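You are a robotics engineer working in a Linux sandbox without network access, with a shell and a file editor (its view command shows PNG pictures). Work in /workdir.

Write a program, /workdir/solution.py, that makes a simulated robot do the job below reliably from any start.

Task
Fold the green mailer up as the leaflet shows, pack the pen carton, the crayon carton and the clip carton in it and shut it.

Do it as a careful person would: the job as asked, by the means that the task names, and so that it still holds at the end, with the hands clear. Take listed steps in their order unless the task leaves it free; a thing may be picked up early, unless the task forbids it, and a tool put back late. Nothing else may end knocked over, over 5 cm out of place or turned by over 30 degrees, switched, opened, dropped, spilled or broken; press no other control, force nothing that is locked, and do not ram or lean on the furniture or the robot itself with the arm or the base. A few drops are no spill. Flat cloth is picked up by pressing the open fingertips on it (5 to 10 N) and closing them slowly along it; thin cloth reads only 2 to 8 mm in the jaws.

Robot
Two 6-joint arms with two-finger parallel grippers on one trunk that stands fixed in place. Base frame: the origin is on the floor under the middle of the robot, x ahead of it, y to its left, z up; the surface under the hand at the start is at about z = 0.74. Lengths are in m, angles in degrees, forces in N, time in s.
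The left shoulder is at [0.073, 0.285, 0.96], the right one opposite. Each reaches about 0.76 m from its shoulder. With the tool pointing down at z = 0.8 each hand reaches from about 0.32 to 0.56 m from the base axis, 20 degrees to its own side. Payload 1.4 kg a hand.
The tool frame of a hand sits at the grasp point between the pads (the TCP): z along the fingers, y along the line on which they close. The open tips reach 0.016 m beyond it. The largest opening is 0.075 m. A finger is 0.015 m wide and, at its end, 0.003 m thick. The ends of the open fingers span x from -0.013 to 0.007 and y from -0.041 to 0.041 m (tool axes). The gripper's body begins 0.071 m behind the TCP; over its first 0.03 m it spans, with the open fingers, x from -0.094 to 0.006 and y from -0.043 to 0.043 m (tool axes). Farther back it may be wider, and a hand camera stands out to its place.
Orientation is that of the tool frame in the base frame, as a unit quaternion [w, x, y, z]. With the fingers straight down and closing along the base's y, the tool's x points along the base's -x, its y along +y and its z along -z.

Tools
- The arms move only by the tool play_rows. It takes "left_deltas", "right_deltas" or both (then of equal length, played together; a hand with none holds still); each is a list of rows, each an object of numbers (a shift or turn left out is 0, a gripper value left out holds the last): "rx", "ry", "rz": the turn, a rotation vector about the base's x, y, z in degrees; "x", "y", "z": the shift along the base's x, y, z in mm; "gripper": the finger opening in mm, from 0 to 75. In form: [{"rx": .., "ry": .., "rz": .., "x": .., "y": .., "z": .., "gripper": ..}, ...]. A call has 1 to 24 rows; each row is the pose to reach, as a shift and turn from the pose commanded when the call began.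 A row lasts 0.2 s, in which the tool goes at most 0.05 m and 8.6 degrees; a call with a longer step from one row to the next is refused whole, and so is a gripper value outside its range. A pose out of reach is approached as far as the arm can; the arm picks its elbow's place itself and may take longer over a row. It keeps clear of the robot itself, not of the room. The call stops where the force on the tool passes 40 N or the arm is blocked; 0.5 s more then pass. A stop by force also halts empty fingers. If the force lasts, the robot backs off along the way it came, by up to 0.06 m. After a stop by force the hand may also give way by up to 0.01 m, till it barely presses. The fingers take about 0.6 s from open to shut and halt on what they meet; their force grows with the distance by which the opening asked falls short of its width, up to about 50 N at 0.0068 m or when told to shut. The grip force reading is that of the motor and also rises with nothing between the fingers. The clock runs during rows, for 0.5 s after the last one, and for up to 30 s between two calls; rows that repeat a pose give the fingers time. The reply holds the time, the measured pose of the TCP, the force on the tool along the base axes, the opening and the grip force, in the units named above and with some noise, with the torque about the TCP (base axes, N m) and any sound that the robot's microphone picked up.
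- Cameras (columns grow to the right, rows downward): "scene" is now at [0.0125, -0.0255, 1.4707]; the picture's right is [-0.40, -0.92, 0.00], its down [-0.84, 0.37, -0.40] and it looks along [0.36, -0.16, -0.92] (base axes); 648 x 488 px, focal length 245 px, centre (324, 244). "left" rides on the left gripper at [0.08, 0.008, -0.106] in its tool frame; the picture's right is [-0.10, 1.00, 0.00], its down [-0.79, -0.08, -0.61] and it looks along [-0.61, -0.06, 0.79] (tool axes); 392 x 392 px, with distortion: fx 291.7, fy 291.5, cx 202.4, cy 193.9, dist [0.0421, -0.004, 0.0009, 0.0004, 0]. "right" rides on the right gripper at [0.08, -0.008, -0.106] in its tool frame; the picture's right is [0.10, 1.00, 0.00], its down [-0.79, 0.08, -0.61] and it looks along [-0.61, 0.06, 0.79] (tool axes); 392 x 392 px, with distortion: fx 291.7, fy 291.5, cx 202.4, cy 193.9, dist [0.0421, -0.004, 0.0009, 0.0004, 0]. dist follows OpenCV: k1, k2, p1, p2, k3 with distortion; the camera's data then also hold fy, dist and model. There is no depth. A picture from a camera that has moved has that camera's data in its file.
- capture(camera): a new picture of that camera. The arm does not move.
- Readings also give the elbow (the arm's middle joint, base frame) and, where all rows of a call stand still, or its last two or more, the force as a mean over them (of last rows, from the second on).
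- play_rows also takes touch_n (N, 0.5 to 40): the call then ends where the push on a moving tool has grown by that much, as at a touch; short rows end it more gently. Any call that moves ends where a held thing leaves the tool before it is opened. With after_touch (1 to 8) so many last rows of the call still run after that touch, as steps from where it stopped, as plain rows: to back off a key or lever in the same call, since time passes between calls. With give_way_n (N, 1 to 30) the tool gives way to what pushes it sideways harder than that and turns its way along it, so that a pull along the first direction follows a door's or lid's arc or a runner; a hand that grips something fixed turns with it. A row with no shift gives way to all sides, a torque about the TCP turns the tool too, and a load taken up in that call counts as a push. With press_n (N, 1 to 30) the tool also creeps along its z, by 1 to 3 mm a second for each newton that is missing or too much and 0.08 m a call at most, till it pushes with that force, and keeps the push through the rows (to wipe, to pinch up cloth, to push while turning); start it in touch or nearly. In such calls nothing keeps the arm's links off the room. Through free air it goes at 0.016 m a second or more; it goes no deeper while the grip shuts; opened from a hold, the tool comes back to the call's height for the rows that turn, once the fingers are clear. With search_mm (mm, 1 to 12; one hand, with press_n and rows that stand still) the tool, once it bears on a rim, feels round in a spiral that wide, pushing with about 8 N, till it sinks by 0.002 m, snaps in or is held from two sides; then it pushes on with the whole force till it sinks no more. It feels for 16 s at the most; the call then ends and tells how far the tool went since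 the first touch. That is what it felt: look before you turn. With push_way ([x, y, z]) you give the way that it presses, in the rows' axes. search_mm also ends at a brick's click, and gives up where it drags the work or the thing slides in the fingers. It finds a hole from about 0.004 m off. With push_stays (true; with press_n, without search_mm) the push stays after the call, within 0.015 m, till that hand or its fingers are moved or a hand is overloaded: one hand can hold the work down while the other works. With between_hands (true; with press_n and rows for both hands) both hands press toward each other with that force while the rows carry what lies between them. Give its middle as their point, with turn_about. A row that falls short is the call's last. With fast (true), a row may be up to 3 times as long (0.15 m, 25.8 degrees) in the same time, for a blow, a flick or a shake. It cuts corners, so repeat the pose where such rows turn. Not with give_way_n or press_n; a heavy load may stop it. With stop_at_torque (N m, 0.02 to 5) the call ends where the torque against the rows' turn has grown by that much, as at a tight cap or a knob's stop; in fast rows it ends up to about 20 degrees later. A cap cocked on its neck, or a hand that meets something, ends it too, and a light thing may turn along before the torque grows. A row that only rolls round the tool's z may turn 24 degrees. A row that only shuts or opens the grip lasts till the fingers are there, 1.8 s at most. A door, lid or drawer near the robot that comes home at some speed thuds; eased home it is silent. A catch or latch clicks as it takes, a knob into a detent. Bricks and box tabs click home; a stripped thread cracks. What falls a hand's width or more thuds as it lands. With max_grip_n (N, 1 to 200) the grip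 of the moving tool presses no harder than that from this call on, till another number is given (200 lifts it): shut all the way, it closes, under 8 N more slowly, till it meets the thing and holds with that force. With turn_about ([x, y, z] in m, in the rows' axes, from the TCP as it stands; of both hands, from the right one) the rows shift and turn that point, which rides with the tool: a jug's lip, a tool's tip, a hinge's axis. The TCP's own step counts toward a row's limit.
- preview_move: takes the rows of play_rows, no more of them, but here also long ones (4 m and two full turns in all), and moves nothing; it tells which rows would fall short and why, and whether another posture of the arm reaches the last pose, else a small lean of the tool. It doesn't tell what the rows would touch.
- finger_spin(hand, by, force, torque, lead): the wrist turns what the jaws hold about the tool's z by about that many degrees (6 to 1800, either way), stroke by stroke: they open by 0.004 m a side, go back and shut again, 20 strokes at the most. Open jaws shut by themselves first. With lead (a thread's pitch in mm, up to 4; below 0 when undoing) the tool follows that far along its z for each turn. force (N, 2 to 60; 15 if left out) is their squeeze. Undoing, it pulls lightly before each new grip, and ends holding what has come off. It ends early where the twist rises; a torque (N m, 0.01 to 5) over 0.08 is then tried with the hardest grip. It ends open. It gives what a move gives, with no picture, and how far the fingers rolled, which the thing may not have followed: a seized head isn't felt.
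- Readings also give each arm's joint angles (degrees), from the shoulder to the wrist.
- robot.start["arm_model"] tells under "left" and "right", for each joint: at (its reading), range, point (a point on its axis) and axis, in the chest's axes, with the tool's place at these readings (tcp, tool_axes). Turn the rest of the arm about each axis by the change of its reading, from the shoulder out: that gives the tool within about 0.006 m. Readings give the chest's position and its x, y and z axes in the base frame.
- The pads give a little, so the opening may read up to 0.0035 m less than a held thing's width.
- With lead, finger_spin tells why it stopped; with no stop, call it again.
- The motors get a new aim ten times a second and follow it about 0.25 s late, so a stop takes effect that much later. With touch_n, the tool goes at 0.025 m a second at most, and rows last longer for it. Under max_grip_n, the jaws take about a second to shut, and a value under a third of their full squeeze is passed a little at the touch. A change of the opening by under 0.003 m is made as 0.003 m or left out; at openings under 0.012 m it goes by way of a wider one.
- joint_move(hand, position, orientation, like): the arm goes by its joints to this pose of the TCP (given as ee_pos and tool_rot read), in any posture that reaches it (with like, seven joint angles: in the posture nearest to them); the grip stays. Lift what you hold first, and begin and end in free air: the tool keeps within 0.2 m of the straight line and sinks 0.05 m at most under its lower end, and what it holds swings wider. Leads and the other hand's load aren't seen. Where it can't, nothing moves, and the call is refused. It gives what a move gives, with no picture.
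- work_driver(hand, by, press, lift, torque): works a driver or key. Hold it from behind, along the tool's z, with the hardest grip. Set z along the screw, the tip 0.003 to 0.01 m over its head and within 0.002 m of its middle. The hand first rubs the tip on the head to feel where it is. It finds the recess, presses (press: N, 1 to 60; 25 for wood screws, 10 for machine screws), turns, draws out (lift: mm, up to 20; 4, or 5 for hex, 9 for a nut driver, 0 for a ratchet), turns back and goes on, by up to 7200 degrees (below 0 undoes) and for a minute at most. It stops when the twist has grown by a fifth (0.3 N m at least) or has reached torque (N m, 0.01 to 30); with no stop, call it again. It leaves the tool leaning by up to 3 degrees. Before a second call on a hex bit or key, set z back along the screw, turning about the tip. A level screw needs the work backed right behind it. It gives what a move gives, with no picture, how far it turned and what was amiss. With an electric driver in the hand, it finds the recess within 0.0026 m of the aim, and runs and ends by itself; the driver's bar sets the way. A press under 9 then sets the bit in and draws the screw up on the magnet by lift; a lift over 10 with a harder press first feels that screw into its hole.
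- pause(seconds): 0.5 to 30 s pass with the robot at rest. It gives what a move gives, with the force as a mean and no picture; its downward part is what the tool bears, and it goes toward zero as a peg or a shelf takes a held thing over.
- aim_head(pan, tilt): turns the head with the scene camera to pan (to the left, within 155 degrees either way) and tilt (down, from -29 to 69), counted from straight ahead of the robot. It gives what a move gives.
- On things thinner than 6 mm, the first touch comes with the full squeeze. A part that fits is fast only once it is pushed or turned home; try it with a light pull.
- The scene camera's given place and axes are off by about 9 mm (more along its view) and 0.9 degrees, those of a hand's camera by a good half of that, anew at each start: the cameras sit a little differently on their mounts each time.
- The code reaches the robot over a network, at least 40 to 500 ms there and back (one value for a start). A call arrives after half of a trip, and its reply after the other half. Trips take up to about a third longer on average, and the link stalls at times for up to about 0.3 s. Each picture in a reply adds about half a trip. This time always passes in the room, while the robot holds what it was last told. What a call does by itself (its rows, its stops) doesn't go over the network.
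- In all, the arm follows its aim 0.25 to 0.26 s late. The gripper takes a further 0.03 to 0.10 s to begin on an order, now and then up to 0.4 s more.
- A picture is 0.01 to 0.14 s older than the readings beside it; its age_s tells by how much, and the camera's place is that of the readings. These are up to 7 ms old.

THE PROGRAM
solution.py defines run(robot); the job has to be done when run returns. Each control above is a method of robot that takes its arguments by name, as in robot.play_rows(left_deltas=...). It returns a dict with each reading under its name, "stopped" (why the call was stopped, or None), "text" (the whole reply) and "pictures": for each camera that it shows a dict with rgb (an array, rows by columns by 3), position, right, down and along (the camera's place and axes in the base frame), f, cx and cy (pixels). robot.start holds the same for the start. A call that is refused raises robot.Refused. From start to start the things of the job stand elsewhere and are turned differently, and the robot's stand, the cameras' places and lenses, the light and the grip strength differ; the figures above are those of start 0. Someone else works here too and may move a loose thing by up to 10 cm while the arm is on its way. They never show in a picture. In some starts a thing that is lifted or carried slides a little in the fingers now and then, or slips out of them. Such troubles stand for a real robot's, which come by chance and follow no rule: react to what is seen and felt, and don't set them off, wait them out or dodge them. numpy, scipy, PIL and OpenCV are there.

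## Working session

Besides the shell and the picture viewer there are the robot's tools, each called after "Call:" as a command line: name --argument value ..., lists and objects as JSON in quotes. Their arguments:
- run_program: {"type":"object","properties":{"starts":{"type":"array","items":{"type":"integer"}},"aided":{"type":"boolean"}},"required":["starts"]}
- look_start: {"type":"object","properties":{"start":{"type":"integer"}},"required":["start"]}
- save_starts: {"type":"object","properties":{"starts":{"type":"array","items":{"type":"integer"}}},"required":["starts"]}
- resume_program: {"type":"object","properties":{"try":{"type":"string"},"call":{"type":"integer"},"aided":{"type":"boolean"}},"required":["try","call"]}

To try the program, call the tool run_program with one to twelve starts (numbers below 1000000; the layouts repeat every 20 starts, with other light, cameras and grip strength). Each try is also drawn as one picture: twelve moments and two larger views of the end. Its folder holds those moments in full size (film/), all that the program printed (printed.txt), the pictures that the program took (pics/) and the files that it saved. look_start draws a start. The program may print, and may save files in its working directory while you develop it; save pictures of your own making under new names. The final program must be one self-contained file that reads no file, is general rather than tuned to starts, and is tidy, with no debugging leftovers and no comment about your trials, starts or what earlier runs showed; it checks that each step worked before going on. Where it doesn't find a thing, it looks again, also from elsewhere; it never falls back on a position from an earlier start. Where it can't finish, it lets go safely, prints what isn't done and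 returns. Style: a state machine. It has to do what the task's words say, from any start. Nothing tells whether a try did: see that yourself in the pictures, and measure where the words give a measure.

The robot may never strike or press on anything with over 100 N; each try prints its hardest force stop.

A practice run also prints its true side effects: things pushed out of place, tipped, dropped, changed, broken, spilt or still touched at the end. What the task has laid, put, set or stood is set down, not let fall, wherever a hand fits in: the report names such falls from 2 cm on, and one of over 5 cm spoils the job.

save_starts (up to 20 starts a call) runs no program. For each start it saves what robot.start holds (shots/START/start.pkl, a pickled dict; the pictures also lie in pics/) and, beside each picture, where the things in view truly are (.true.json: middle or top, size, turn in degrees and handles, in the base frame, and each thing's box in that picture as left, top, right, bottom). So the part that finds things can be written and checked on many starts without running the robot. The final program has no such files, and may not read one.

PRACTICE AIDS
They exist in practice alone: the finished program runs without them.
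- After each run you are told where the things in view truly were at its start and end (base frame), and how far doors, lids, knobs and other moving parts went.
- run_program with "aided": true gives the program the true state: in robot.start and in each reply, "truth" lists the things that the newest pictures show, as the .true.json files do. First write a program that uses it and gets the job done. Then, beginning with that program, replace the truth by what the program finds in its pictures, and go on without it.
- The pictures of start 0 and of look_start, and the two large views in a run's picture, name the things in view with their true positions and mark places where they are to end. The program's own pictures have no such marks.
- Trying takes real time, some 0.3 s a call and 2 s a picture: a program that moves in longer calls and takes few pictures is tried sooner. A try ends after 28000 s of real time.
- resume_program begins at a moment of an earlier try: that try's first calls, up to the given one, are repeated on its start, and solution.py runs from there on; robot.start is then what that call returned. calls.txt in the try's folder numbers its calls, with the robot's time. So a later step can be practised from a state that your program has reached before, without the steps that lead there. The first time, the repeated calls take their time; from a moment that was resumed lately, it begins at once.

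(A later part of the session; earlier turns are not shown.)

```bash
cd /workdir; cat src/d_hands.py src/e_steps.py
```

```text
# -------------------------------------------------------------------- moving

class Goal:
    """Where a fingertip is to be (mailer frame), and the force it is to exert.

    finger: 0 for the point between the tips, +1 or -1 for the pad of the finger
    on that side of the tool's y.
    """

    def __init__(self, tip, axes, grip, finger=0, force=(0, 0, 0)):
        self.tip, self.axes, self.grip = vec(*tip), axes, grip
        self.finger, self.force = finger, vec(*force)


class Arm:
    """What one arm was last told: q without, and cmd with the give of its joints."""

    def __init__(self, hand, reply):
        self.hand, self.grip = hand, 1000 * reply[hand + '_gripper_width']
        self.restart(reply)

    def restart(self, reply):
        self.q = read_joints(reply, self.hand)
        self.cmd = read_pose(reply, self.hand)
        self.force, self.drag, self.pressing = np.zeros(3), np.zeros(6), None

    def order(self, q, push):
        """Joint command that reaches q against friction and the joint torques push."""
        self.drag = np.clip(self.drag + (q - self.q) / np.radians(0.25), -1, 1)
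        self.q = q
        return np.clip(q + self.drag * JOINT_DRAG + push / JOINT_STIFFNESS, JOINT_MIN, JOINT_MAX)


class Hands:
    """Both arms, moved in the mailer's frame with the calibration applied."""
    ROW_S = 0.2
    MAX_GIVE = 27.0

    def __init__(self, robot, sight):
        self.robot, self.sight, self.reply = robot, sight, robot.start
        self.arms = {hand: Arm(hand, robot.start) for hand in HANDS}
        self.sounds = []

    def joints(self):
        return {hand: read_joints(self.reply, hand) for hand in HANDS}

    def frame(self):
        return vec(*self.sight.pose[:2], TABLE_Z), spin(UP * self.sight.pose[2])

    def tool(self, hand, planned=False):
        """The TCP and the tool's axes in the mailer's frame."""
        q = self.arms[hand].q if planned else read_joints(self.reply, hand)
        p, R = forward(hand, q + self.sight.offsets(hand))[:2]
        origin, axes = self.frame()
        return axes.T @ (p - origin), axes.T @ R

    def tip(self, hand, finger=0):
        p, R = self.tool(hand)
        return p + R @ (TIP + vec(0, finger * self.opening(hand) / 2, 0))

    def opening(self, hand):
        return 1000 * self.reply[hand + '_gripper_width']

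    def solve(self, hand, tip, R, point, q):
        origin, axes = self.frame()
        offsets = self.sight.offsets(hand)
        q, miss = inverse(hand, origin + axes @ (tip - R @ point), axes @ R, q + offsets)
        if miss > 3:
            raise Trouble(f'the {hand} hand cannot reach {np.round(tip)}: {np.degrees(q).round()}')
        return q - offsets

    def posture(self, hand, goal):
        point = TIP + vec(0, goal.finger * goal.grip / 2, 0)
        seed = np.radians([20, 35, 85, 60, 90, 0])
        return self.solve(hand, goal.tip, goal.axes, point, seed)

    def torques(self, hand, q, point, force):
        """Joint torques of a force at this point of the tool, limited by the arm's give."""
        force, sinking = self.frame()[1] @ force, compliance(hand, q, point)[2]
        excess = max(0, -sinking @ force - self.MAX_GIVE)
        return levers(hand, q, point) @ (force + UP * excess / sinking[2])

    @staticmethod
    def fractions(count, last):
        """Shares of a leg at which its rows lie; the last leg ends gently."""
        shares = list(np.arange(1, count + 1) / count)
        return shares[:-1] + [1 - 0.4 / count, 1 - 0.1 / count, 1] if last and count > 1 else shares

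    def move(self, speed=120, rate=30, options=None, **paths):
        """Straight legs through the goals; both hands' legs run in step."""
        paths = {h: [g] if isinstance(g, Goal) else g for h, g in paths.items()}
        legs = len(next(iter(paths.values())))
        saved = {h: dict(vars(self.arms[h])) for h in paths}
        rows = {h: [] for h in paths}
        try:
            for k in range(legs):
                starts, count = {}, 1
                for hand, goals in paths.items():
                    goal, arm = goals[k], self.arms[hand]
                    p, R = self.tool(hand, planned=True)
                    tip = p + R @ (TIP + vec(0, goal.finger * arm.grip / 2, 0))
                    swing = rotvec(goal.axes @ R.T)
                    starts[hand] = tip, R, swing, arm.grip, arm.force
                    count = max(count, np.linalg.norm(goal.tip - tip) / speed / self.ROW_S,
                                np.degrees(np.linalg.norm(swing)) / rate / self.ROW_S,
                                np.linalg.norm(goal.force - arm.force) / 6)
                for t in self.fractions(int(np.ceil(count - 0.05)), k == legs - 1):
                    for hand, goals in paths.items():
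                        goal, arm = goals[k], self.arms[hand]
                        tip, R, swing, grip, force = starts[hand]
                        arm.grip, arm.force = grip + t * (goal.grip - grip), force + t * (goal.force - force)
                        point = TIP + vec(0, goal.finger * arm.grip / 2, 0)
                        q = self.solve(hand, tip + t * (goal.tip - tip), spin(swing * t) @ R, point, arm.q)
                        rows[hand].append((arm.order(q, self.torques(hand, q, point, arm.force)), arm.grip))
        except Trouble:
            for hand in paths:
                vars(self.arms[hand]).update(saved[hand])
            raise
        self.play(rows, options)

    def press(self, hand, force):
        """From a light touch, build up this force at the fingertips and keep it."""
        arm, force = self.arms[hand], self.frame()[1] @ force
        give = compliance(hand, arm.q, TIP) @ force
        way = arm.pressing = unit(give)
        for _ in range(1 + int(np.linalg.norm(give) > 105)):
            self.send(press_n=float(way @ force), push_way=way.tolist(), push_stays=True,
                      **{hand + '_deltas': [{}] * 16})

    def ease(self, hand):
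        """Take the press back, the way it was built up, till the fingertips come free."""
        arm, level = self.arms[hand], self.tip(hand)[2]
        for _ in range(14):
            step = np.clip(3 * (self.reply[hand + '_ft_force'][2] - 3), 10, 45)
            self.reply = self.robot.play_rows(**{hand + '_deltas': [dict(zip('xyz', (-step * arm.pressing).tolist()))]})
            if self.tip(hand)[2] > level + 7:
                break
        arm.restart(self.reply)

    def resync(self, hand):
        """In free air, bring the robot's command and our record of it together again."""
        reply = self.reply
        self.reply = self.robot.joint_move(hand=hand, position=reply[hand + '_ee_pos'],
                                           orientation=reply[hand + '_tool_rot'], like=reply[hand + '_joint angles'])
        self.arms[hand].restart(reply)

    def swing(self, **paths):
        """Through free air to the goals, by the shortest way of the joints."""
        paths = {h: [g] if isinstance(g, Goal) else g for h, g in paths.items()}
        targets = {h: [self.posture(h, goal) for goal in goals] for h, goals in paths.items()}
        legs = len(next(iter(paths.values())))
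        rows = {h: [] for h in paths}
        for k in range(legs):
            starts, count = {h: self.arms[h].q for h in paths}, 1
            for hand in paths:
                poses = [forward(hand, q)[:2] for q in np.linspace(starts[hand], targets[hand][k], 7)]
                count = max(count, *(6 * self.step_size(a, b) / 0.85 for a, b in zip(poses, poses[1:])))
            for t in self.fractions(int(np.ceil(count)), k == legs - 1):
                for hand in paths:
                    arm = self.arms[hand]
                    arm.grip, arm.force = paths[hand][k].grip, np.zeros(3)
                    q = starts[hand] + t * (targets[hand][k] - starts[hand])
                    rows[hand].append((arm.order(q, 0), arm.grip))
        self.play(rows)

    @staticmethod
    def step_size(a, b):
        """A step between two poses as a share of the longest row allowed."""
        return max(np.linalg.norm(b[0] - a[0]) / 47, np.degrees(np.linalg.norm(rotvec(b[1] @ a[1].T))) / 8.2)

    def play(self, rows, options=None):
        """Play rows of (joint command, opening)."""
        poses, last = {h: [] for h in rows}, {h: self.arms[h].cmd for h in rows}
        for row in zip(*rows.values()):
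            ends = {h: forward(h, q)[:2] for h, (q, _) in zip(rows, row)}
            parts = max(1, int(np.ceil(max(self.step_size(last[h], ends[h]) for h in rows))))
            for h, (_, grip) in zip(rows, row):
                (p, R), swing = last[h], rotvec(ends[h][1] @ last[h][1].T)
                poses[h] += [(p + t * (ends[h][0] - p), spin(swing * t) @ R, grip)
                             for t in np.arange(1, parts + 1) / parts]
            last = ends
        total = len(next(iter(poses.values())))
        for chunk in np.array_split(np.arange(total), int(np.ceil(total / 24))):
            deltas = {}
            for hand in rows:
                arm, deltas[hand + '_deltas'] = self.arms[hand], []
                for p, R, grip in (poses[hand][i] for i in chunk):
                    values = np.r_[p - arm.cmd[0], np.degrees(rotvec(R @ arm.cmd[1].T)), np.clip(grip, 0, 75)]
                    deltas[hand + '_deltas'].append(
                        dict(zip(('x', 'y', 'z', 'rx', 'ry', 'rz', 'gripper'), values.tolist())))
                arm.cmd = poses[hand][chunk[-1]][:2]
            self.send(**deltas, **(options or {}))

    def send(self, **call):
        self.reply = self.robot.play_rows(**call)
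        self.sounds += [str(v) for k, v in self.reply.items() if 'sound' in k or 'heard' in k]
        short = [value for key, value in self.reply.items() if 'out of reach' in key]
        if self.reply['stopped'] or short:
            for arm in self.arms.values():
                arm.restart(self.reply)
            raise Trouble(f'a move was broken off: {self.reply["stopped"] or short[0]}')


# ------------------------------------------------------------------- the job

def mirrored(hand, u, out, z):
    """A point `out` mm from the middle line toward this hand's side."""
    return vec(u, SIDE[hand] * out, z)


def lean(hand, yaw, ahead, inward):
    """Tool axes as given for the right hand, mirrored for the left one."""
    return aim(-SIDE[hand] * yaw, ahead, -SIDE[hand] * inward)


def pointing(way, camera_side):
    """Tool axes with the fingers along `way` and the camera toward `camera_side`."""
    z = unit(vec(*way))
    x = unit(vec(*camera_side) - z * (z @ camera_side))
    return np.c_[x, np.cross(z, x), z]


def blend(x, *knots):
    """Linear interpolation between knots (x, value, ...)."""
    knots = np.array(knots, float)
    return vec(*(np.interp(x, knots[:, 0], column) for column in knots.T[1:]))


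def rest_angle(bent):
    """Where a crease springs back to after it was bent this far."""
    return np.sign(bent) * 0.575 * max(abs(bent) - 12, 0)


class Job:
    def __init__(self, robot):
        self.robot = robot
        self.sight = Sight(robot.start)
        self.hands = Hands(robot, self.sight)

    def picture(self, camera):
        picture = self.robot.capture(camera=camera)['pictures'][camera]
        return self.sight.view(camera, picture, self.hands.joints())

    def look(self, cameras=('scene',), expect=None, spread=8):
        self.sight.loosen(self.sight.pose.copy())
        self.sight.expect(expect or {}, spread)
        return self.sight.fit([self.picture(c) for c in cameras])

    def park(self):
        self.hands.swing(**{h: Goal(mirrored(h, -40, 260, 170), lean(h, 70, 0, 30), 75) for h in HANDS})

    def survey(self):
        self.sight.loosen((330, -40, 0))
        self.hands.reply = self.robot.aim_head(pan=0, tilt=62)
        self.hands.swing(**{h: Goal(mirrored(h, -40, 330, 200), lean(h, 70, 0, 20), 75) for h in HANDS})
        view = self.picture('scene')
        score, pose = self.sight.search(view, np.radians(np.arange(-32, 33, 4)))
        self.sight.loosen(pose)
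        self.sight.fit([view])

    def calibrate(self):
        stations = [((-20, 190, 150), (0, 0, 15)), ((130, 130, 70), (0, 25, 10)), ((10, 230, 60), (0, 0, 10)),
                    ((0, 130, 120), (0, 10, 50)), ((30, 150, 90), (-70, 0, 45)), ((-60, 130, 60), (90, 10, 10)),
                    ((0, 150, 70), (80, 10, 30))]
        shots = []
        for place, tilt in stations:
            self.hands.swing(**{h: Goal(mirrored(h, *place), lean(h, *tilt), 75) for h in HANDS})
            shots.append([self.picture(h) for h in HANDS])
        for k, hand in enumerate(HANDS):
            self.sight.fit_fingertips(hand, [views[k] for views in shots], self.hands.opening(hand))
        self.sight.fit(shots[0], (30, 25, 20, 14, 10, 7, 5, 4, 3))
        for views in shots[1:]:
            self.sight.fit(views)

    def hold(self, hand, u, out, tilt, force=20, brace=(0, 0)):
        axes, spot = lean(hand, *tilt), mirrored(hand, u, out, BOARD)
        self.hands.swing(**{hand: Goal(spot + 120 * UP, axes, 0)})
        self.hands.move(**{hand: Goal(spot + 8 * UP, axes, 0)})
        self.hands.move(**{hand: [Goal(spot, axes, 0), Goal(spot, axes, 0, force=-8 * UP)]}, speed=25)
        self.hands.press(hand, vec(*brace, -force))

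    def unhold(self, hand):
        self.hands.ease(hand)
        self.lift(hand, height=120)
        self.hands.resync(hand)

    def lift(self, *hands, height=110):
        paths = {}
        for hand in hands:
            p, R = self.hands.tool(hand, planned=True)
            tip, grip = p + R @ TIP, self.hands.arms[hand].grip
            paths[hand] = [Goal(tip, R, grip), Goal(tip + 8 * UP, R, grip), Goal((*tip[:2], height), R, grip)]
        self.hands.move(**paths)

    def drag(self, pose, press=4.0, friction=0.5):
        origin, axes = self.hands.frame()
        shift, yaw = axes.T @ (vec(*pose[:2], TABLE_Z) - origin), pose[2] - self.sight.pose[2]
        spots = {hand: mirrored(hand, -10, 95, BOARD) for hand in HANDS}
        tilt = {hand: lean(hand, 80, 5, 15) for hand in HANDS}
        self.hands.swing(**{h: Goal(spots[h] + 100 * UP, tilt[h], 0) for h in HANDS})
        self.hands.move(**{h: Goal(spots[h] + 8 * UP, tilt[h], 0) for h in HANDS})
        self.hands.move(**{h: [Goal(spots[h], tilt[h], 0), Goal(spots[h], tilt[h], 0, force=-press * UP)]
                           for h in HANDS}, speed=25)
        ends = {h: spin(UP * yaw) @ (self.hands.tip(h) * (1, 1, 0) + BOARD * UP) + shift for h in HANDS}
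        for _ in range(3):
            misses = {h: (ends[h] - self.hands.tip(h)) * (1, 1, 0) for h in HANDS}
            if max(np.linalg.norm(miss) for miss in misses.values()) < 4:
                break
            self.hands.move(**{h: Goal(ends[h], spin(UP * yaw) @ tilt[h], 0, force=press * (friction * unit(miss) - UP))
                               for h, miss in misses.items()}, speed=80)
            print('drag', misses)
            friction += 0.15
        self.lift(*HANDS)
        self.sight.loosen(pose)

    def sweep(self, hand, goal_at, start, end, step=18, most=6.0):
        """Push a flap from angle to angle, following it and pushing harder where it stalls.

        goal_at(angle, extra) is the finger's goal with `extra` newtons more than usual.
        """
        angles = np.arange(start - 30, end + 20, 1.0)
        tips = np.array([goal_at(a, 0).tip for a in angles])
        angle, extra = start, 0.0
        for _ in range(int((end - start) / step) + 7):
            aimed = min(angle + step, end + 2)
            goal = goal_at(aimed, extra)
            self.hands.move(**{hand: goal}, speed=80)
            angle = angles[np.linalg.norm(tips - self.hands.tip(hand, goal.finger), axis=1).argmin()]
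            self.note(f'  a{angle:.0f}/{aimed:.0f}+{extra:.1f}', hand, goal.finger, ('scene',))
            if angle > end - 3:
                break
            extra = np.clip(extra + 0.15 * (aimed - angle - 2), -2, most)
        return angle

    def peel(self, hand, edge, inward, length, axes, grip, top=45, push=6.5, lift=2.5):
        """Lift a flat flap by the friction of a finger that is pushed against its edge."""
        edge, d = vec(*edge, 0), vec(*inward, 0)
        finger = -int(np.sign(axes[:, 1] @ d))

        def go(*steps, **how):
            self.hands.move(**{hand: [Goal(tip, axes, grip, finger, force) for tip, force in steps]}, **how)
            return self.hands.tip(hand, finger)
        free, start = np.zeros(3), edge - 7 * d
        go((start - 3 * d + 40 * UP, free), (start + 8 * UP, free))
        edge[2] = go((start, free), (start, -2 * UP), speed=25)[2]
        self.note('landed', hand, finger)
        go(*[(edge + 2 * d, 0.4 * push * d - 2 * UP)] * 2)
        self.note('slid', hand, finger)
        edge = go(*[(edge + 2 * d, push * d - 2.5 * UP)] * 2)
        self.note('engaged', hand, finger)
        path = []
        for t in np.radians(np.arange(7.5, top + 1, 7.5)):
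            out, up = -d * np.cos(t) + UP * np.sin(t), d * np.sin(t) + UP * np.cos(t)
            path.append((edge + length * d + length * out, -push * out + lift * up))
        tip = go(*path)
        self.note('peeled', hand, finger)
        go((tip, free), (edge - 8 * d + tip[2] * UP, free), speed=80)
```

```bash
cd /workdir; cat src/c_sight.py; cat dev/harness.py dev/mk2.py dev/chk.py dev/show.py
```

```text
# -------------------------------------------------------------------- seeing

class View:
    """One picture, with the pose of its camera as last estimated."""

    def __init__(self, name, picture, joints):
        self.name, self.joints = name, joints
        self.rgb = cv2.GaussianBlur(np.asarray(picture['rgb'], np.float32), (0, 0), 0.6)
        self.focal = vec(picture['f'], picture.get('fy', picture['f']))
        self.centre = vec(picture['cx'], picture['cy'])
        self.k1, self.k2 = picture['dist'][:2] if 'dist' in picture else (0, 0)
        axes = np.c_[picture['right'], picture['down'], picture['along']]
        self.given = Rotation.from_matrix(axes).as_matrix(), 1000 * vec(*picture['position'])
        self.R, self.eye = self.given
        self.slack = np.zeros(6)
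        r, g, b = self.rgb.transpose(2, 0, 1)
        self.light = (r + g + b) / 3
        self.green = (g - (2 * r + b) / 3) / (r + g + b + 20)

    def project(self, points):
        local = (points - self.eye) @ self.R
        xy = local[..., :2] / np.maximum(local[..., 2:], 1)
        r2 = np.minimum((xy ** 2).sum(-1, keepdims=True), 3)
        return xy * (1 + self.k1 * r2 + self.k2 * r2 ** 2) * self.focal + self.centre

    def rays(self, pixels):
        bent = xy = (pixels - self.centre) / self.focal
        for _ in range(3):
            r2 = np.minimum((xy ** 2).sum(-1, keepdims=True), 3)
            xy = bent / (1 + self.k1 * r2 + self.k2 * r2 ** 2)
        return np.concatenate([xy, np.ones_like(xy[..., :1])], -1) @ self.R.T

    def inside(self, pixels, margin=0):
        size = vec(*self.light.shape[::-1])
        return ((pixels > margin) & (pixels < size - 1 - margin)).all(-1)

    @staticmethod
    def sample(image, pixels):
        return map_coordinates(image, [pixels[..., 1], pixels[..., 0]], order=1, mode='nearest')


class Sight:
    """Joint estimate of the cameras' and arms' errors and of the mailer's state.

    The mailer's outline is matched to the pictures. That calibrates the robot
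    while the blank lies flat, and afterwards tracks its pose and its creases.
    """
    SCENE, POSE, FOLDS = slice(0, 6), slice(30, 33), slice(33, 33 + len(HINGES))
    JOINTS = {'left': slice(6, 12), 'right': slice(18, 24)}
    MOUNT = {'left': slice(12, 18), 'right': slice(24, 30)}
    SLACK = np.r_[[1.5] * 3, np.radians([0.4] * 3)]
    GREEN = 0.045

    def __init__(self, start):
        arm = np.r_[np.radians([1.2, 3, 3, 3.5, 2, 2.5]), [5] * 3, np.radians([0.5] * 3)]
        spread = np.r_[[8] * 3, np.radians([0.7] * 3), arm, arm, 1, 1, 0.01, [0.05] * len(HINGES)]
        self.x, self.cov = np.zeros(len(spread)), np.diag(spread ** 2)
        self.mount = {}
        for hand in HANDS:
            R_cam, eye = View(hand, start['pictures'][hand], None).given
            p, R = read_pose(start, hand)
            self.mount[hand] = R.T @ R_cam, R.T @ (eye - p)

    @property
    def pose(self):
        return self.x[self.POSE]

    @property
    def angles(self):
        return dict(zip(HINGES, self.x[self.FOLDS]))

    def shape(self):
        return Shape(self.pose, self.angles)

    def offsets(self, hand):
        return self.x[self.JOINTS[hand]]

    def reset(self, index, value, spread):
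        self.x[index] = value
        self.cov[index, :] = self.cov[:, index] = 0
        self.cov[index, index] = spread ** 2

    def expect(self, angles, spread):
        for name, angle in angles.items():
            self.reset(self.FOLDS.start + HINGES.index(name), angle, spread)

    def loosen(self, pose):
        for i, spread in enumerate((15, 15, 0.1)):
            self.reset(self.POSE.start + i, pose[i], spread)

    def view(self, name, picture, joints):
        """A View, with the joint angles that belong to a hand camera's given pose."""
        view = View(name, picture, dict(joints))
        if name in HANDS:
            R = view.given[0] @ self.mount[name][0].T
            view.joints[name] = inverse(name, view.given[1] - R @ self.mount[name][1], R, joints[name])[0]
        self.place(view)
        return view

    def place(self, view):
        """Set the view's camera pose; return its twists by state and by slack."""
        twists = np.zeros((len(self.x), 6))
        if view.name == 'scene':
            e = self.x[self.SCENE]
            view.R, view.eye = spin(e[3:]) @ view.given[0], view.given[1] + e[:3]
            twists[self.SCENE] = np.vstack([twist_along(np.eye(3)), twist_about(np.eye(3), view.eye)])
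            return twists, np.zeros((6, 6))
        hand, e = view.name, self.x[self.MOUNT[view.name]]
        p, R, points, axes = forward(hand, view.joints[hand] + self.offsets(hand))
        p, R = p + view.slack[:3], spin(view.slack[3:]) @ R
        view.R, view.eye = R @ spin(e[3:]) @ self.mount[hand][0], p + R @ (self.mount[hand][1] + e[:3])
        view.tool = p, R
        twists[self.JOINTS[hand]] = twist_about(axes, points)
        twists[self.MOUNT[hand]] = np.vstack([twist_along(R.T), twist_about(R.T, view.eye)])
        return twists, np.vstack([twist_along(np.eye(3)), twist_about(np.eye(3), p)])

    def hidden(self, view):
        """Mask of the pixels in which the arms may stand."""
        mask = np.zeros(view.light.shape, np.uint8)
        for hand in HANDS:
            if hand == view.name:
                continue
            p, R, joints, _ = forward(hand, view.joints[hand] + self.offsets(hand))
            links = [(joints[1], joints[2], 55), (joints[2], joints[3], 50), (joints[3], joints[4], 45),
                     (joints[4], p + R @ vec(-44, 0, -85), 52), (p + R @ vec(-30, 0, -60), p, 22),
                     (p + R @ vec(0, 0, -100), p + R @ vec(80, 0, -106), 18)]
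            for a, b, radius in links:
                for point in np.linspace(a, b, 14):
                    depth = (point - view.eye) @ view.R[:, 2]
                    if depth > 60:
                        at = np.clip(view.project(point), -2000, 2000).astype(int)
                        cv2.circle(mask, tuple(at.tolist()), int(view.focal[0] * radius / depth), 1, -1)
        return mask

    # -- matching the outline

    def match(self, view, shape, reach):
        """Look for the outline within `reach` mm of where the shape puts it.

        Gives, per edge point found: its panel, the miss in px, and the miss's
        gradient by a twist of that point.
        """
        points, out, normal = shape.edges()
        pixels = view.project(points)
        depth = (points - view.eye) @ view.R[:, 2]
        tangent = unit(view.project(points + np.cross(normal, out)) - pixels)
        across = tangent @ vec([0, 1], [-1, 0])
        slope = np.stack([((view.project(points + e) - pixels) * across).sum(1) for e in np.eye(3)], 1)
        sign = np.sign((slope * out).sum(1))[:, None]
        across, slope = across * sign, slope * sign
        lean = (slope * normal).sum(1)
        points = points + normal * np.sign(lean)[:, None] * BOARD / 2
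        pixels, rim = view.project(points), np.abs(lean) * BOARD
        keep = np.flatnonzero(view.inside(pixels, 4) & (depth > 60))
        keep = keep[view.mask[pixels[keep, 1].astype(int), pixels[keep, 0].astype(int)] == 0]
        for px in (1.5, 4):
            keep = keep[shape.hit(view.eye, view.rays(pixels[keep] + px * across[keep]))[0] < 0]
        keep = keep[shape.hit(view.eye, view.rays(pixels[keep] - (rim[keep, None] + 2) * across[keep]))[0] >= 0]
        if not len(keep):
            return np.zeros(0, int), np.zeros(0), np.zeros((0, 6)), 0
        limit = np.clip(reach * view.focal[0] / depth[keep], 2, 40)
        steps = np.arange(-np.ceil(limit.max()) - 1, limit.max() + 1.5, 0.5)
        line = pixels[keep, None] + steps[None, :, None] * across[keep, None]

        def along(image, shift):
            return view.sample(image, line + np.reshape(shift, (-1, 1, 1)) * across[keep, None])
        rise = along(view.light, 0.6) - along(view.light, -0.6)
        plausible = ((along(view.green, -2 - rim[keep]) > self.GREEN) & (along(view.green, 2) < self.GREEN)
                     & (np.abs(steps) <= limit[:, None]) & view.inside(line, 3))
        best = np.clip(np.argmax(rise * plausible, 1), 1, len(steps) - 2)
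        rows = np.arange(len(keep))
        a, b, c = (rise[rows, best + k] for k in (-1, 0, 1))
        found = plausible[rows, best] & (b > 5) & (b >= a) & (b >= c)
        miss = steps[best] + 0.25 * (a - c) / np.minimum(a - 2 * b + c, -1e-6)
        wrench = np.hstack([slope, np.cross(points, slope)])[keep]
        return EDGE_PANEL[keep][found], miss[found], wrench[found], len(keep)

    def fit(self, views, reaches=(14, 10, 7, 5, 4, 3, 3)):
        """Update the estimate from these views; gives the share of outline that fits."""
        n, prior = len(self.x), self.x.copy()
        weight = np.zeros((n + 6 * len(views),) * 2)
        weight[:n, :n] = np.linalg.inv(self.cov)
        weight[n:, n:] = np.diag(np.tile(self.SLACK, len(views)) ** -2)
        for view in views:
            self.place(view)
            view.mask = self.hidden(view)
        for reach in reaches:
            shape = self.shape()
            pose_twists, fold_twists = shape.twists()
            H = weight.copy()
            g = weight @ np.r_[prior - self.x, -np.ravel([v.slack for v in views])]
            fitting = sought = 0
            for k, view in enumerate(views):
                twists, slack_twists = self.place(view)
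                panel, miss, wrench, count = self.match(view, shape, reach)
                J = np.zeros((len(miss), len(H)))
                J[:, :n] = -wrench @ twists.T
                J[:, n + 6 * k:n + 6 * k + 6] = -wrench @ slack_twists.T
                J[:, self.POSE] = wrench @ pose_twists.T
                J[:, self.FOLDS] = wrench @ fold_twists.T * CARRIERS[panel]
                scale = np.maximum(np.linalg.norm(wrench[:, :3], axis=1) * reach / 4, 0.4)
                w = 1 / (1 + (miss / scale) ** 2) / (2 * scale) ** 2
                H += J.T @ (J * w[:, None])
                g += J.T @ (w * miss)
                view.fitting = fitting_here = int((np.abs(miss) < 2 * scale).sum())
                view.sought = count
                fitting, sought = fitting + fitting_here, sought + count
            step = np.linalg.solve(H, g)
            self.x += step[:n]
            for k, view in enumerate(views):
                view.slack += step[n + 6 * k:n + 6 * k + 6]
        self.cov = np.linalg.inv(H)[:n, :n]
        for view in views:
            self.place(view)
        return fitting / max(sought, 30)

    def search(self, view, yaws, cell=4.0):
        """Coarse pose of the mailer, by laying its outline over the table's green."""
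        xs, ys = np.meshgrid(np.arange(-100, 1000, cell), np.arange(-700, 700, cell), indexing='ij')
        grid = np.stack([xs, ys, np.full_like(xs, TABLE_Z)], -1)
        pixels = view.project(grid)
        light, green = view.sample(view.light, pixels), view.sample(view.green, pixels) > self.GREEN
        seen = view.inside(pixels) & (view.sample(self.hidden(view), pixels) == 0)
        bare = ~green & (light > 0.6 * np.percentile(light[seen], 85))
        evidence = np.float32(seen * (green * 1.0 - bare))
        rays, pad, best = grid.reshape(-1, 3) - view.eye, 60, (-np.inf, None)
        for yaw in yaws:
            cover = Shape((*self.pose[:2], yaw), self.angles).hit(view.eye, rays)[0] >= 0
            score = cv2.matchTemplate(np.pad(evidence, pad), np.float32(cover.reshape(xs.shape)), cv2.TM_CCORR)
            shift = (vec(*np.unravel_index(score.argmax(), score.shape)) - pad) * cell
            best = max(best, (score.max() / cover.sum(), vec(*self.pose[:2] + shift, yaw)), key=lambda b: b[0])
        return best

    def fit_fingertips(self, hand, views, opening):
        """Correct a hand camera's mount by where its own fingertips show."""
        view = views[0]
        image = np.median([v.rgb[..., 1] for v in views], 0)
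        self.place(view)
        tips = np.array([view.tool[0] + view.tool[1] @ vec(5, s * (opening / 2 + 1.5), 16) for s in (-1, 1)])
        seen = [find_fingertip(image, guess) for guess in view.project(tips)]
        if any(pixel is None for pixel in seen):
            return False
        prior, part = self.x.copy(), self.MOUNT[hand]
        for _ in range(3):
            twists = self.place(view)[0][part]
            J = np.zeros((4, len(self.x)))
            for i, tw in enumerate(twists):
                moved = tips - 1e-3 * (tw[:3] + np.cross(tw[3:], tips))
                J[:, part.start + i] = (view.project(moved) - view.project(tips)).ravel() / 1e-3
            miss = (seen - view.project(tips)).ravel() + J @ (self.x - prior)
            gain = self.cov @ J.T @ np.linalg.inv(J @ self.cov @ J.T + 0.6 ** 2 * np.eye(4))
            self.x = prior + gain @ miss
        self.cov -= gain @ J @ self.cov
        return True


def find_fingertip(image, guess, half=34):
    """The upper end of the dark finger near a guessed pixel, or None."""
    x0, y0 = np.round(guess).astype(int) - half
    window = cv2.resize(np.float32(image[y0:y0 + 2 * half + 12, x0:x0 + 2 * half]), None, fx=4, fy=4)
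    ground, finger = np.median(window[:half * 2]), np.percentile(window, 4)
    _, labels, stats, _ = cv2.connectedComponentsWithStats(np.uint8(window < (ground + finger) / 2))
    rooted = [i for i in np.unique(labels[-1]) if i and stats[i, cv2.CC_STAT_TOP] > 0]
    if not rooted or ground - finger < 15:
        return None
    rows, cols = np.nonzero(labels == max(rooted, key=lambda i: stats[i, cv2.CC_STAT_AREA]))
    top = rows < rows.min() + 8
    return vec(x0, y0) + (vec(cols[top].mean(), rows.min()) + 0.5) / 4 - 0.5


import pickle
np.set_printoptions(precision=1,suppress=True,linewidth=170)
class Count:
    def __init__(s,r): s.r=r;s.n=0;s.start=r.start;s.Refused=r.Refused;s.truth={};s.log=[]
    def __getattr__(s,k):
        def f(**kw):
            s.n+=1;r=getattr(s.r,k)(**kw)
            if k=='capture':
                for t in r.get('truth',[]): s.truth[t['name'].replace('green mailer ','')]=t
            elif k!='preview_move':
                s.truth={}
                odd={a:b for a,b in r.items() if a not in s.start and 'allow' not in a and 'mean' not in a and 'pressing' not in a and a not in('truth','stops so far','stopped','text','pictures')}
                if odd: print('  !!',s.n,str(odd)[:230])
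            return r
        return f
AB=lambda n:''.join(w[0] for w in n.split()) if n!='lid' else 'lid'
class Dev(Job):
    states={};shots=[];verbose=True
    def ckpt(s,name):
        d={k:v for k,v in vars(s).items() if k not in('robot','sight','hands')}
        s.states[name]=pickle.dumps(dict(n=s.robot.n,sight=vars(s.sight),arms={h:vars(a) for h,a in s.hands.arms.items()},reply=dict(s.hands.reply,pictures=None,truth=None),job=d))
        pickle.dump(s.states,open('states.pkl','wb'))
    def picture(s,c):
        r=s.robot.capture(camera=c);p=r['pictures'][c];j=s.hands.joints()
        s.shots.append(dict(n=s.robot.n,name=c,pic=p,joints=j,truth=r.get('truth'),x=s.sight.x.copy(),cov=s.sight.cov.copy(),mount=s.sight.mount,grip={h:s.hands.opening(h) for h in HANDS}))
        return s.sight.view(c,p,j)
    def tr(s): return {n:t['now'] for n,t in s.robot.truth.items() if 'now' in t}
    def tline(s):
        b=s.robot.truth.get('green mailer')
        return ' '.join(f'{AB(n)}={a:.0f}' for n,a in sorted(s.tr().items()) if abs(a)>1.5)+(f" @{b['centre'][0]*1000:.0f},{b['centre'][1]*1000:.0f},{b['yaw']+90:.0f}"+(f" tilt{b['tilt']}" if b['tilt'] else '') if b else '')
    def note(s,tag,hand,finger=0,cams=None):
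        if not s.verbose: return
        for c in cams or (hand,): s.picture(c)
        print(tag,s.tline(),'|',hand[0],s.hands.tip(hand,finger),'F',s.felt(hand),f'g{s.hands.opening(hand):.0f}')
    def felt(s,hand):
        H=s.hands;q=read_joints(H.reply,hand);qc=inverse(hand,*H.arms[hand].cmd,q)[0];p,R,P,A=forward(hand,q)
        w=1/(JOINT_DRAG*JOINT_STIFFNESS);J=np.cross(A,p+R@TIP-P)
        return H.frame()[1].T@np.linalg.lstsq(J*w[:,None],(qc-q)*JOINT_STIFFNESS*w,rcond=None)[0]
    def tlook(s,tag,cams=('scene',),kw=None):
        "pose from the pictures, angles from the truth"
        V=[s.picture(c) for c in cams];s.sight.expect({n:a for n,a in s.sight.angles.items()},3);s.sight.expect(kw or {},8);s.sight.expect(s.tr(),0.5);s.sight.loosen(s.sight.pose.copy());f=s.sight.fit(V,(20,14,10,7,5,4,3,3))
        print(tag,s.tline(),'| est',s.sight.pose*[1,1,57.3],round(f,2),' '.join(f'{AB(n)}~{a:.0f}' for n,a in s.sight.angles.items() if n not in s.tr() and abs(a)>2))
def run(robot):
    r=Count(robot)
    if STATE:
        d=pickle.loads(STATE);r.n=d['n'];r.start=d['reply']
        j=Dev.__new__(Dev);j.robot=r;j.sight=Sight.__new__(Sight);vars(j.sight).update(d['sight']);j.hands=Hands(r,j.sight);vars(j).update(d['job'])
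        for h in HANDS: vars(j.hands.arms[h]).update(d['arms'][h])
    else: j=Dev(r)
    try: job(j)
    except Trouble as e: print('TROUBLE',e)
    finally: pickle.dump(j.shots,open('shots.pkl','wb'))

def frame(z,x):
    z=unit(vec(*z));x=vec(*x);x=unit(x-z*(x@z));return np.c_[x,np.cross(z,x),z]
def preview(j,**paths):
    "paths: hand -> list of (tip, axes); short rows are returned"
    H=j.hands;d={}
    for h,P in paths.items():
        d[h+'_deltas']=[];c=H.arms[h].cmd
        for tip,R in P:
            p,R=forward(h,H.posture(h,Goal(tip,R,0)))[:2]
            d[h+'_deltas'].append(dict(zip(('x','y','z','rx','ry','rz'),np.r_[p-c[0],np.degrees(rotvec(R@c[1].T))].tolist())))
    return j.robot.preview_move(**d)
import sys,glob,pickle
a=sys.argv[1:]
src=''.join(open(f).read() for f in sorted(glob.glob('src/*.py'))+['dev/harness.py',f'dev/{a[0]}.py'])
st=None
if len(a)>1:
    run=glob.glob(f'runs/{a[1]}*')[0];st=pickle.load(open(run+'/states.pkl','rb'))[a[2]];print('resume',run.split('/')[1],pickle.loads(st)['n'])
open('solution.py','w').write(src+f'\nSTATE={st!r}\n')
exec(open('/workdir/dev/base.py').read())
KO=np.load('/workdir/dev/ko.npy')
KN='tip f1 f2 corner corner rail root motor cam stalk J5m l5 J4 fore fore elbow'.split()
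def frames(hand,q):
    s=-SIDE[hand];local=vec([0,0,s],[0,1,0],[0,1,0],[0,1,0],[s,0,0],[0,0,s]);R,t=np.eye(3),vec(60,-300*s,960);F=[]
    for at,axis,angle in zip(JOINT_AT,local,q-JOINT_ZERO):
        p=R@at+t;R=R@spin(axis*angle);t=p-R@at;F.append((R,p))
    F.append((R,R@TCP_AT+t));return F
def spheres(h,q):
    F=frames(h,q);return np.array([F[int(k[0])][0]@k[1:4]+F[int(k[0])][1] for k in KO])
def cloud(w):
    P=[];T=[]
    for s in (-1,1):
        for d in np.arange(0,97,4.):
            xm=max(-7-.8*d,-73)
            for x in np.linspace(xm,7,2+int((7-xm)/6)):
                for y in (max(0,.25*(d-50)),3+.28*d*(1-.5*(7-x)/(7-xm))): P.append((x,s*(w/2+y),16-d));T.append('f%+d'%s if d>14 else 'tip%+d'%s)
    for x in np.linspace(-94,6,11):
        for y in np.linspace(-43,43,9):
            for z in (-71,-100): P.append((x,y,z));T.append('body')
    for s in (-1,1):
        for x in (-60,-30,5): P.append((x,s*(w/2+32),-108));T.append('root')
    for a in np.radians(np.arange(0,360,30)):
        for z in (-115,-135,-160): P.append((-44+33*np.cos(a),33*np.sin(a),z));T.append('motor')
    for x in (66,94):
        for y in (-22,22):
            for z in (-100,-125): P.append((x,y,z));T.append('cam')
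    for x in (20,40,60): P.append((x,0,-120));T.append('cam')
    return np.array(P),np.array(T)
from scipy.ndimage import distance_transform_edt
DM=[distance_transform_edt(PANEL_MAP!=i)/2 for i in range(len(NAMES))]
AB=lambda n:''.join(w[0] for w in n.split()) if n not in('lid','base') else n
def fake(pose):
    H=Hands.__new__(Hands);S=Sight.__new__(Sight);S.x=np.zeros(60);S.x[S.POSE]=pose[0],pose[1],np.radians(pose[2]);H.sight=S;return H
def check(tag,angles,pose=(380,-30,0),near=12,**goals):
    H=fake(pose);o,A=H.frame();sp={};out=f'{tag}:';fr=fold_frames(angles)
    for h,g in goals.items():
        try: q=H.posture(h,g)
        except Trouble as e: out+=f' [{h[0]} IK {str(e)[-36:]}]';continue
        pt=TIP+vec(0,g.finger*g.grip/2,0);p,R,P,Ax=forward(h,q);J=np.cross(Ax,p+R@pt-P)
        qc=q+J@(A@g.force)/JOINT_STIFFNESS;sp[h]=[spheres(h,q),spheres(h,qc)]
        lim=np.degrees(np.minimum(np.minimum(q,qc)-JOINT_MIN,JOINT_MAX-np.maximum(q,qc)));lim[2]=min(lim[2],np.degrees(q[2])-35)
        body=min(np.maximum(s[:,0]-163,s[:,2]-842).__sub__(KO[:,4]).min() for s in sp[h])
        C,T=cloud(g.grip);X=(p+C@R.T-o)@A;hits={}
        for i,n in enumerate(NAMES):
            L=(X-fr[n][1])@fr[n][0];c=np.clip(np.round(L[:,:2]*2+700),0,1399).astype(int)
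            d=np.hypot(DM[i][c[:,1],c[:,0]],np.maximum(np.abs(L[:,2]-1.5)-1.5,0))
            if abs(fr[n][0][2,2])>.999 and fr[n][1][2]<1: continue
            for part in set(T):
                m=d[T==part].min()
                if m<near: hits[f'{part}>{AB(n)}']=m
        low={part:X[T==part,2].min() for part in('cam','body','root','motor')};lp=min(low,key=low.get)
        out+=f' [{h[0]}'+(f' J{lim.argmin()+1}lim{lim.min():.0f}' if lim.min()<12 else '')+(f' robot{body:.0f}' if body<40 else '')+(f' {lp}z{low[lp]:.0f}' if low[lp]<35 else '')+''.join(f' {k}:{v:.0f}' for k,v in sorted(hits.items()))+']'
    if len(sp)==2:
        gs=[(np.linalg.norm(a[:,None]-b,axis=-1)-KO[:,4][:,None]-KO[:,4]).min() for a in sp['left'] for b in sp['right']]
        out+=f' gap {gs[0]:.0f}/{min(gs):.0f}'
        a,b=sp['left'][np.argmin(gs)//2],sp['right'][np.argmin(gs)%2];k=(np.linalg.norm(a[:,None]-b,axis=-1)-KO[:,4][:,None]-KO[:,4]).argmin();out+=f' ({KN[k//len(KO)]}-{KN[k%len(KO)]})'
    print(out)
import sys,glob,json
from PIL import Image,ImageDraw
# show.py [run] [first] [last] : contact sheet of a run's pictures, scene cropped about the mailer
runs=sorted(glob.glob('runs/*'),key=lambda s:int(s.split('/')[1].split('_')[0]))
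a=sys.argv[1:]
run=runs[-1] if not a or a[0]=='-' else glob.glob(f'runs/{a[0]}_*')[0]
fs=[f for f in sorted(glob.glob(run+'/pics/*.png')) if '/000_' not in f]
if len(a)>1: fs=eval('fs['+a[1]+']') if ':' in a[1] else [fs[int(i)] for i in a[1].split(',')]
import numpy as np
S=int(a[2]) if len(a)>2 else 440
cols=min(len(fs),max(1,1800//S));ims=[]
for f in fs:
    im=Image.open(f).convert('RGB')
    if im.width==im.height: im=im.rotate(180)
    else:
        c=json.load(open(f.replace('.png','.json')));X=np.array([0.37,0,0.8])-c['position'];z=X@c['along']
        u=c['cx']+c['f']*(X@c['right'])/z;v=c['cy']+c['f']*(X@c['down'])/z;r=c['f']*0.36
        im=im.crop((int(u-r),int(v-r),int(u+r),int(v+r)))
    im=im.resize((S,S),Image.LANCZOS);ImageDraw.Draw(im).text((3,3),f.split('/')[-1],fill=(255,0,0));ims.append(im)
W=Image.new('RGB',(cols*S,((len(ims)+cols-1)//cols)*S))
for j,im in enumerate(ims): W.paste(im,((j%cols)*S,(j//cols)*S))
W.save('v/a.png');print(run,len(fs))
```

```bash
cd /workdir; for f in dev/y5.py dev/k4.py dev/x2.py dev/x3.py dev/x4.py; do echo "## $f"; cat $f; done; ls start0/pics; ls runs | tail -5; ls pics | head -30
```

```text
## dev/y5.py
def tilt_goals(A,h='right'):
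    s=SIDE[h]
    def wing(out=112,grip=50,bent=14,a=0,f=0):
        R=ride(f'{h} lid wing',dict(A,**{f'{h} lid wing':bent}),(0,0,0),pointing((-.35,-s,0),(-1,0,0)))[1]
        p=ride(f'{h} lid wing',dict(A,**{f'{h} lid wing':bent if grip<10 else A[f'{h} lid wing']}),(190,s*112,1.5),R)[0]-R[:,2]*(out-112)
        T=turn(0,-a,0);c=vec(-56.5,0,1.5);p=c+T@(p-c)
        return Goal(p,T@R,grip,0,f*unit(np.cross(p-c,vec(0,1,0))))
    return wing
def pass2(h,b0,v=-68):
    eng=min(73*np.sin(np.radians(b0))-4,16)
    def at(b,f=None,back=0,up=0):
        B=np.radians(b);e=vec(-np.cos(B),0,np.sin(B));n=vec(np.sin(B),0,np.cos(B))
        R=lean(h,90,*blend(b,(20,18,18),(45,25,20),(90,30,25)));t=R[:,2]
        way=t if t@n<0 else -e
        tip=vec(-56.5,v,1.5)+73*e-1.5*n+eng*way-vec(back,0,-up)
        fn,fr=blend(b,(b0,0,2.5),(b0+15,2.5,3.5),(50,3.6,2.5),(70,4,0),(100,4.5,-.5),(135,7,-1.2),(150,9,-1.5))
        return Goal(tip,R,blend(b,(45,50),(90,34))[0],1,0*n if f is None else (fn+f)*n-fr*e)
    return at
def job(j):
    H=j.hands;h='right'
    j.hold('left',-95,20,(72,0,25))
    j.tlook('held')
    wing=tilt_goals(j.sight.angles)
    H.swing(right=wing(190));H.move(right=[wing(112)],speed=80);j.note('fork',h)
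    H.move(right=[wing(grip=0)]*4);j.note('grip',h)
    H.move(right=[wing(grip=0,a=a,f=3) for a in (10,20,30,40,48,48)]);j.note('up',h,0,('scene',))
    H.move(right=[wing(grip=0,a=a,f=.5) for a in (35,22)]);j.unhold('left')
    H.move(right=[wing(grip=0,a=a) for a in (10,0)]+[wing()]*3+[wing(190)])
    j.park();j.tlook('set',kw={'front wall':20});j.ckpt('fset')
    j.hold('left',18,20,(72,0,25),24,(-2,0));j.tlook('held')
    b0=j.sight.angles['front wall'];at=pass2(h,b0)
    H.swing(right=at(b0,back=10,up=50));H.move(right=[at(b0,back=10)],speed=60)
    H.move(right=[at(b0),at(b0,0)],speed=50);j.note('engaged',h,1)
    H.move(right=[at(b,0) for b in np.linspace(b0,90,9)[1:]]);j.note('up',h,1,('scene','right'))
    j.sweep(h,at,90,145,step=14);j.ckpt('fdown')
    H.move(right=[at(120,-4),at(95,-4),at(70),at(65,back=25)])
    H.move(right=at(65,back=25,up=70))
    j.unhold('left');j.park();j.tlook('done',('scene','left','right'),kw={'front wall':72});j.ckpt('front')
## dev/k4.py
exec(open('dev/chk.py').read());exec(open('dev/y5.py').read())
A={'back wall':70,'lid':-36,'right back ear':-14,'left back ear':-14,'right lid wing':12}
w=tilt_goals(A);L=Goal((-95,20,3),lean('left',72,0,25),0,force=(0,0,-20))
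for g in (w(190),w(150),w(112),w(grip=0)): check(g.tip,A,right=g,left=L)
for a in (20,48): g=w(grip=0,a=a,f=3);check(g.tip,{},right=g,left=L)
at=pass2('right',20);L=Goal((18,20,3),lean('left',72,0,25),0,force=(-2,0,-24))
check('in',dict(A,**{'front wall':20}),right=at(20,back=10),left=L)
for b in (20,35,50,70,90,115,140): check(b,dict(A,**{'front wall':b}),right=at(b,0),left=L)
## dev/x2.py
def job(j):
    H=j.hands
    j.drag((330,-35,0));j.park();j.tlook('drag')
    j.drag((330,-35,0));j.park();j.tlook('drag');j.ckpt('drag')
    j.hold('left',188,40,(80,25,20),brace=(0,-2.5))
    ax=lean('right',0,10,10)
    H.swing(right=Goal((190,-165,80),ax,60,-1))
    j.tlook('held',('scene','right'));print(H.tip('left'),H.reply['left_ft_force'])
    j.peel('right',(194,-154.5),(0,1),62,ax,60)
    j.tlook('set',('scene','right'));j.ckpt('wing')
## dev/x3.py
def wall(b,s,v):
    B=np.radians(b);return vec(56.5+s*np.cos(B),v,s*np.sin(B)),vec(-np.sin(B),0,np.cos(B))
def job(j):
    H=j.hands;h='right'
    def fork(b,f=None,v=-101,s=115,g=20):
        t=blend(b,(0,.15,.82,-.55),(45,0,.87,-.5))
        p,n=wall(b,s,v);return Goal(p+3*n,pointing(t,np.cross(n,t)),g,-1,n*(0 if f is None else 2+b/100+f))
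    j.lift('left');j.hold('left',-33,-65,(85,22,22))
    j.tlook('held');print(H.tip('left'),H.reply['left_ft_force'])
    H.braced(h,[fork(b,0) for b in (20,45,70,90,110)],speed=80);j.note('up',h,-1,('scene',))
    H.braced(h,[fork(80,-2),fork(50,g=40),fork(50,v=-190,s=130,g=40)])
    j.tlook('let go',('scene','right'));j.ckpt('lifted')
    b0=j.sight.angles['back wall']
    def push(b,f=None,v=-62,s=68):
        t=blend(b,(45,-.25,.9,-.36),(90,-.3,.8,-.52),(130,-.35,.65,-.67))
        p,n=wall(b,s,v)
        return Goal(p-7*n,pointing(t,np.cross(UP,t)),0,0,n*(0 if f is None else f+blend(b,(b0,0),(105,4),(160,8))))
    a=push(b0-12);b=push(b0-12);b.tip=a.tip+vec(5,-115,15)
    c=push(b0-12);c.tip=b.tip+vec(-10,-20,40)
    H.swing(right=c);H.move(right=[b,a],speed=80);j.note('behind',h,0,('scene','right'))
    j.sweep(h,push,b0,162)
    print('   left',H.tip('left'));j.ckpt('down')
    H.braced(h,[push(140,-4),push(110,-3),push(80),push(65),push(65,v=-170,s=90)])
    j.lift('left');j.park();j.tlook('done');j.ckpt('back')
## dev/x4.py
def wall(b,s,v):
    B=np.radians(b);return vec(56.5+s*np.cos(B),v,s*np.sin(B)),vec(-np.sin(B),0,np.cos(B))
def job(j):
    H=j.hands;h='right'
    b0=j.sight.angles['back wall']
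    def push(b,f=None,v=-62,s=68,t=None):
        t=t or blend(b,(45,-.18,.9,-.37),(90,-.27,.8,-.52),(130,-.33,.67,-.67))
        p,n=wall(b,s,v);out=unit(p-vec(56.5,v,0))
        return Goal(p-7*n,pointing(t,np.cross(UP,t)),0,0,(n+.2*out)*(0 if f is None else f+blend(b,(b0,0),(108,2.5),(120,6),(135,8),(160,9))))
    side=(0,.93,-.36)
    H.swing(right=push(b0,v=-205,s=90,t=side));H.move(right=[push(b0-14,v=-170,s=72,t=side),push(b0-14)],speed=80)
    H.braced(h,[push(70,0),push(90,0),push(108,0)])
    j.sweep(h,push,108,162,step=11)
    print('   left',H.tip('left'))
    g=push(164,2)
    H.move(right=[g],left=[Goal((-36,-65,3),lean('left',85,2,22),0,force=(2,0,-5))]);j.note('tilted',h,0,('scene',))
    j.ckpt('down')
    H.braced(h,[push(140,-5),push(110,-3),push(80),push(60),push(60,v=-180,s=80,t=side)])
    j.lift('left');j.park();j.tlook('done',('scene','left','right'));j.ckpt('back')
000_left.json
000_left.png
000_right.json
000_right.png
000_scene.json
000_scene.png
034_start8
035_start8
036_start8
037_start8
038_start8
```

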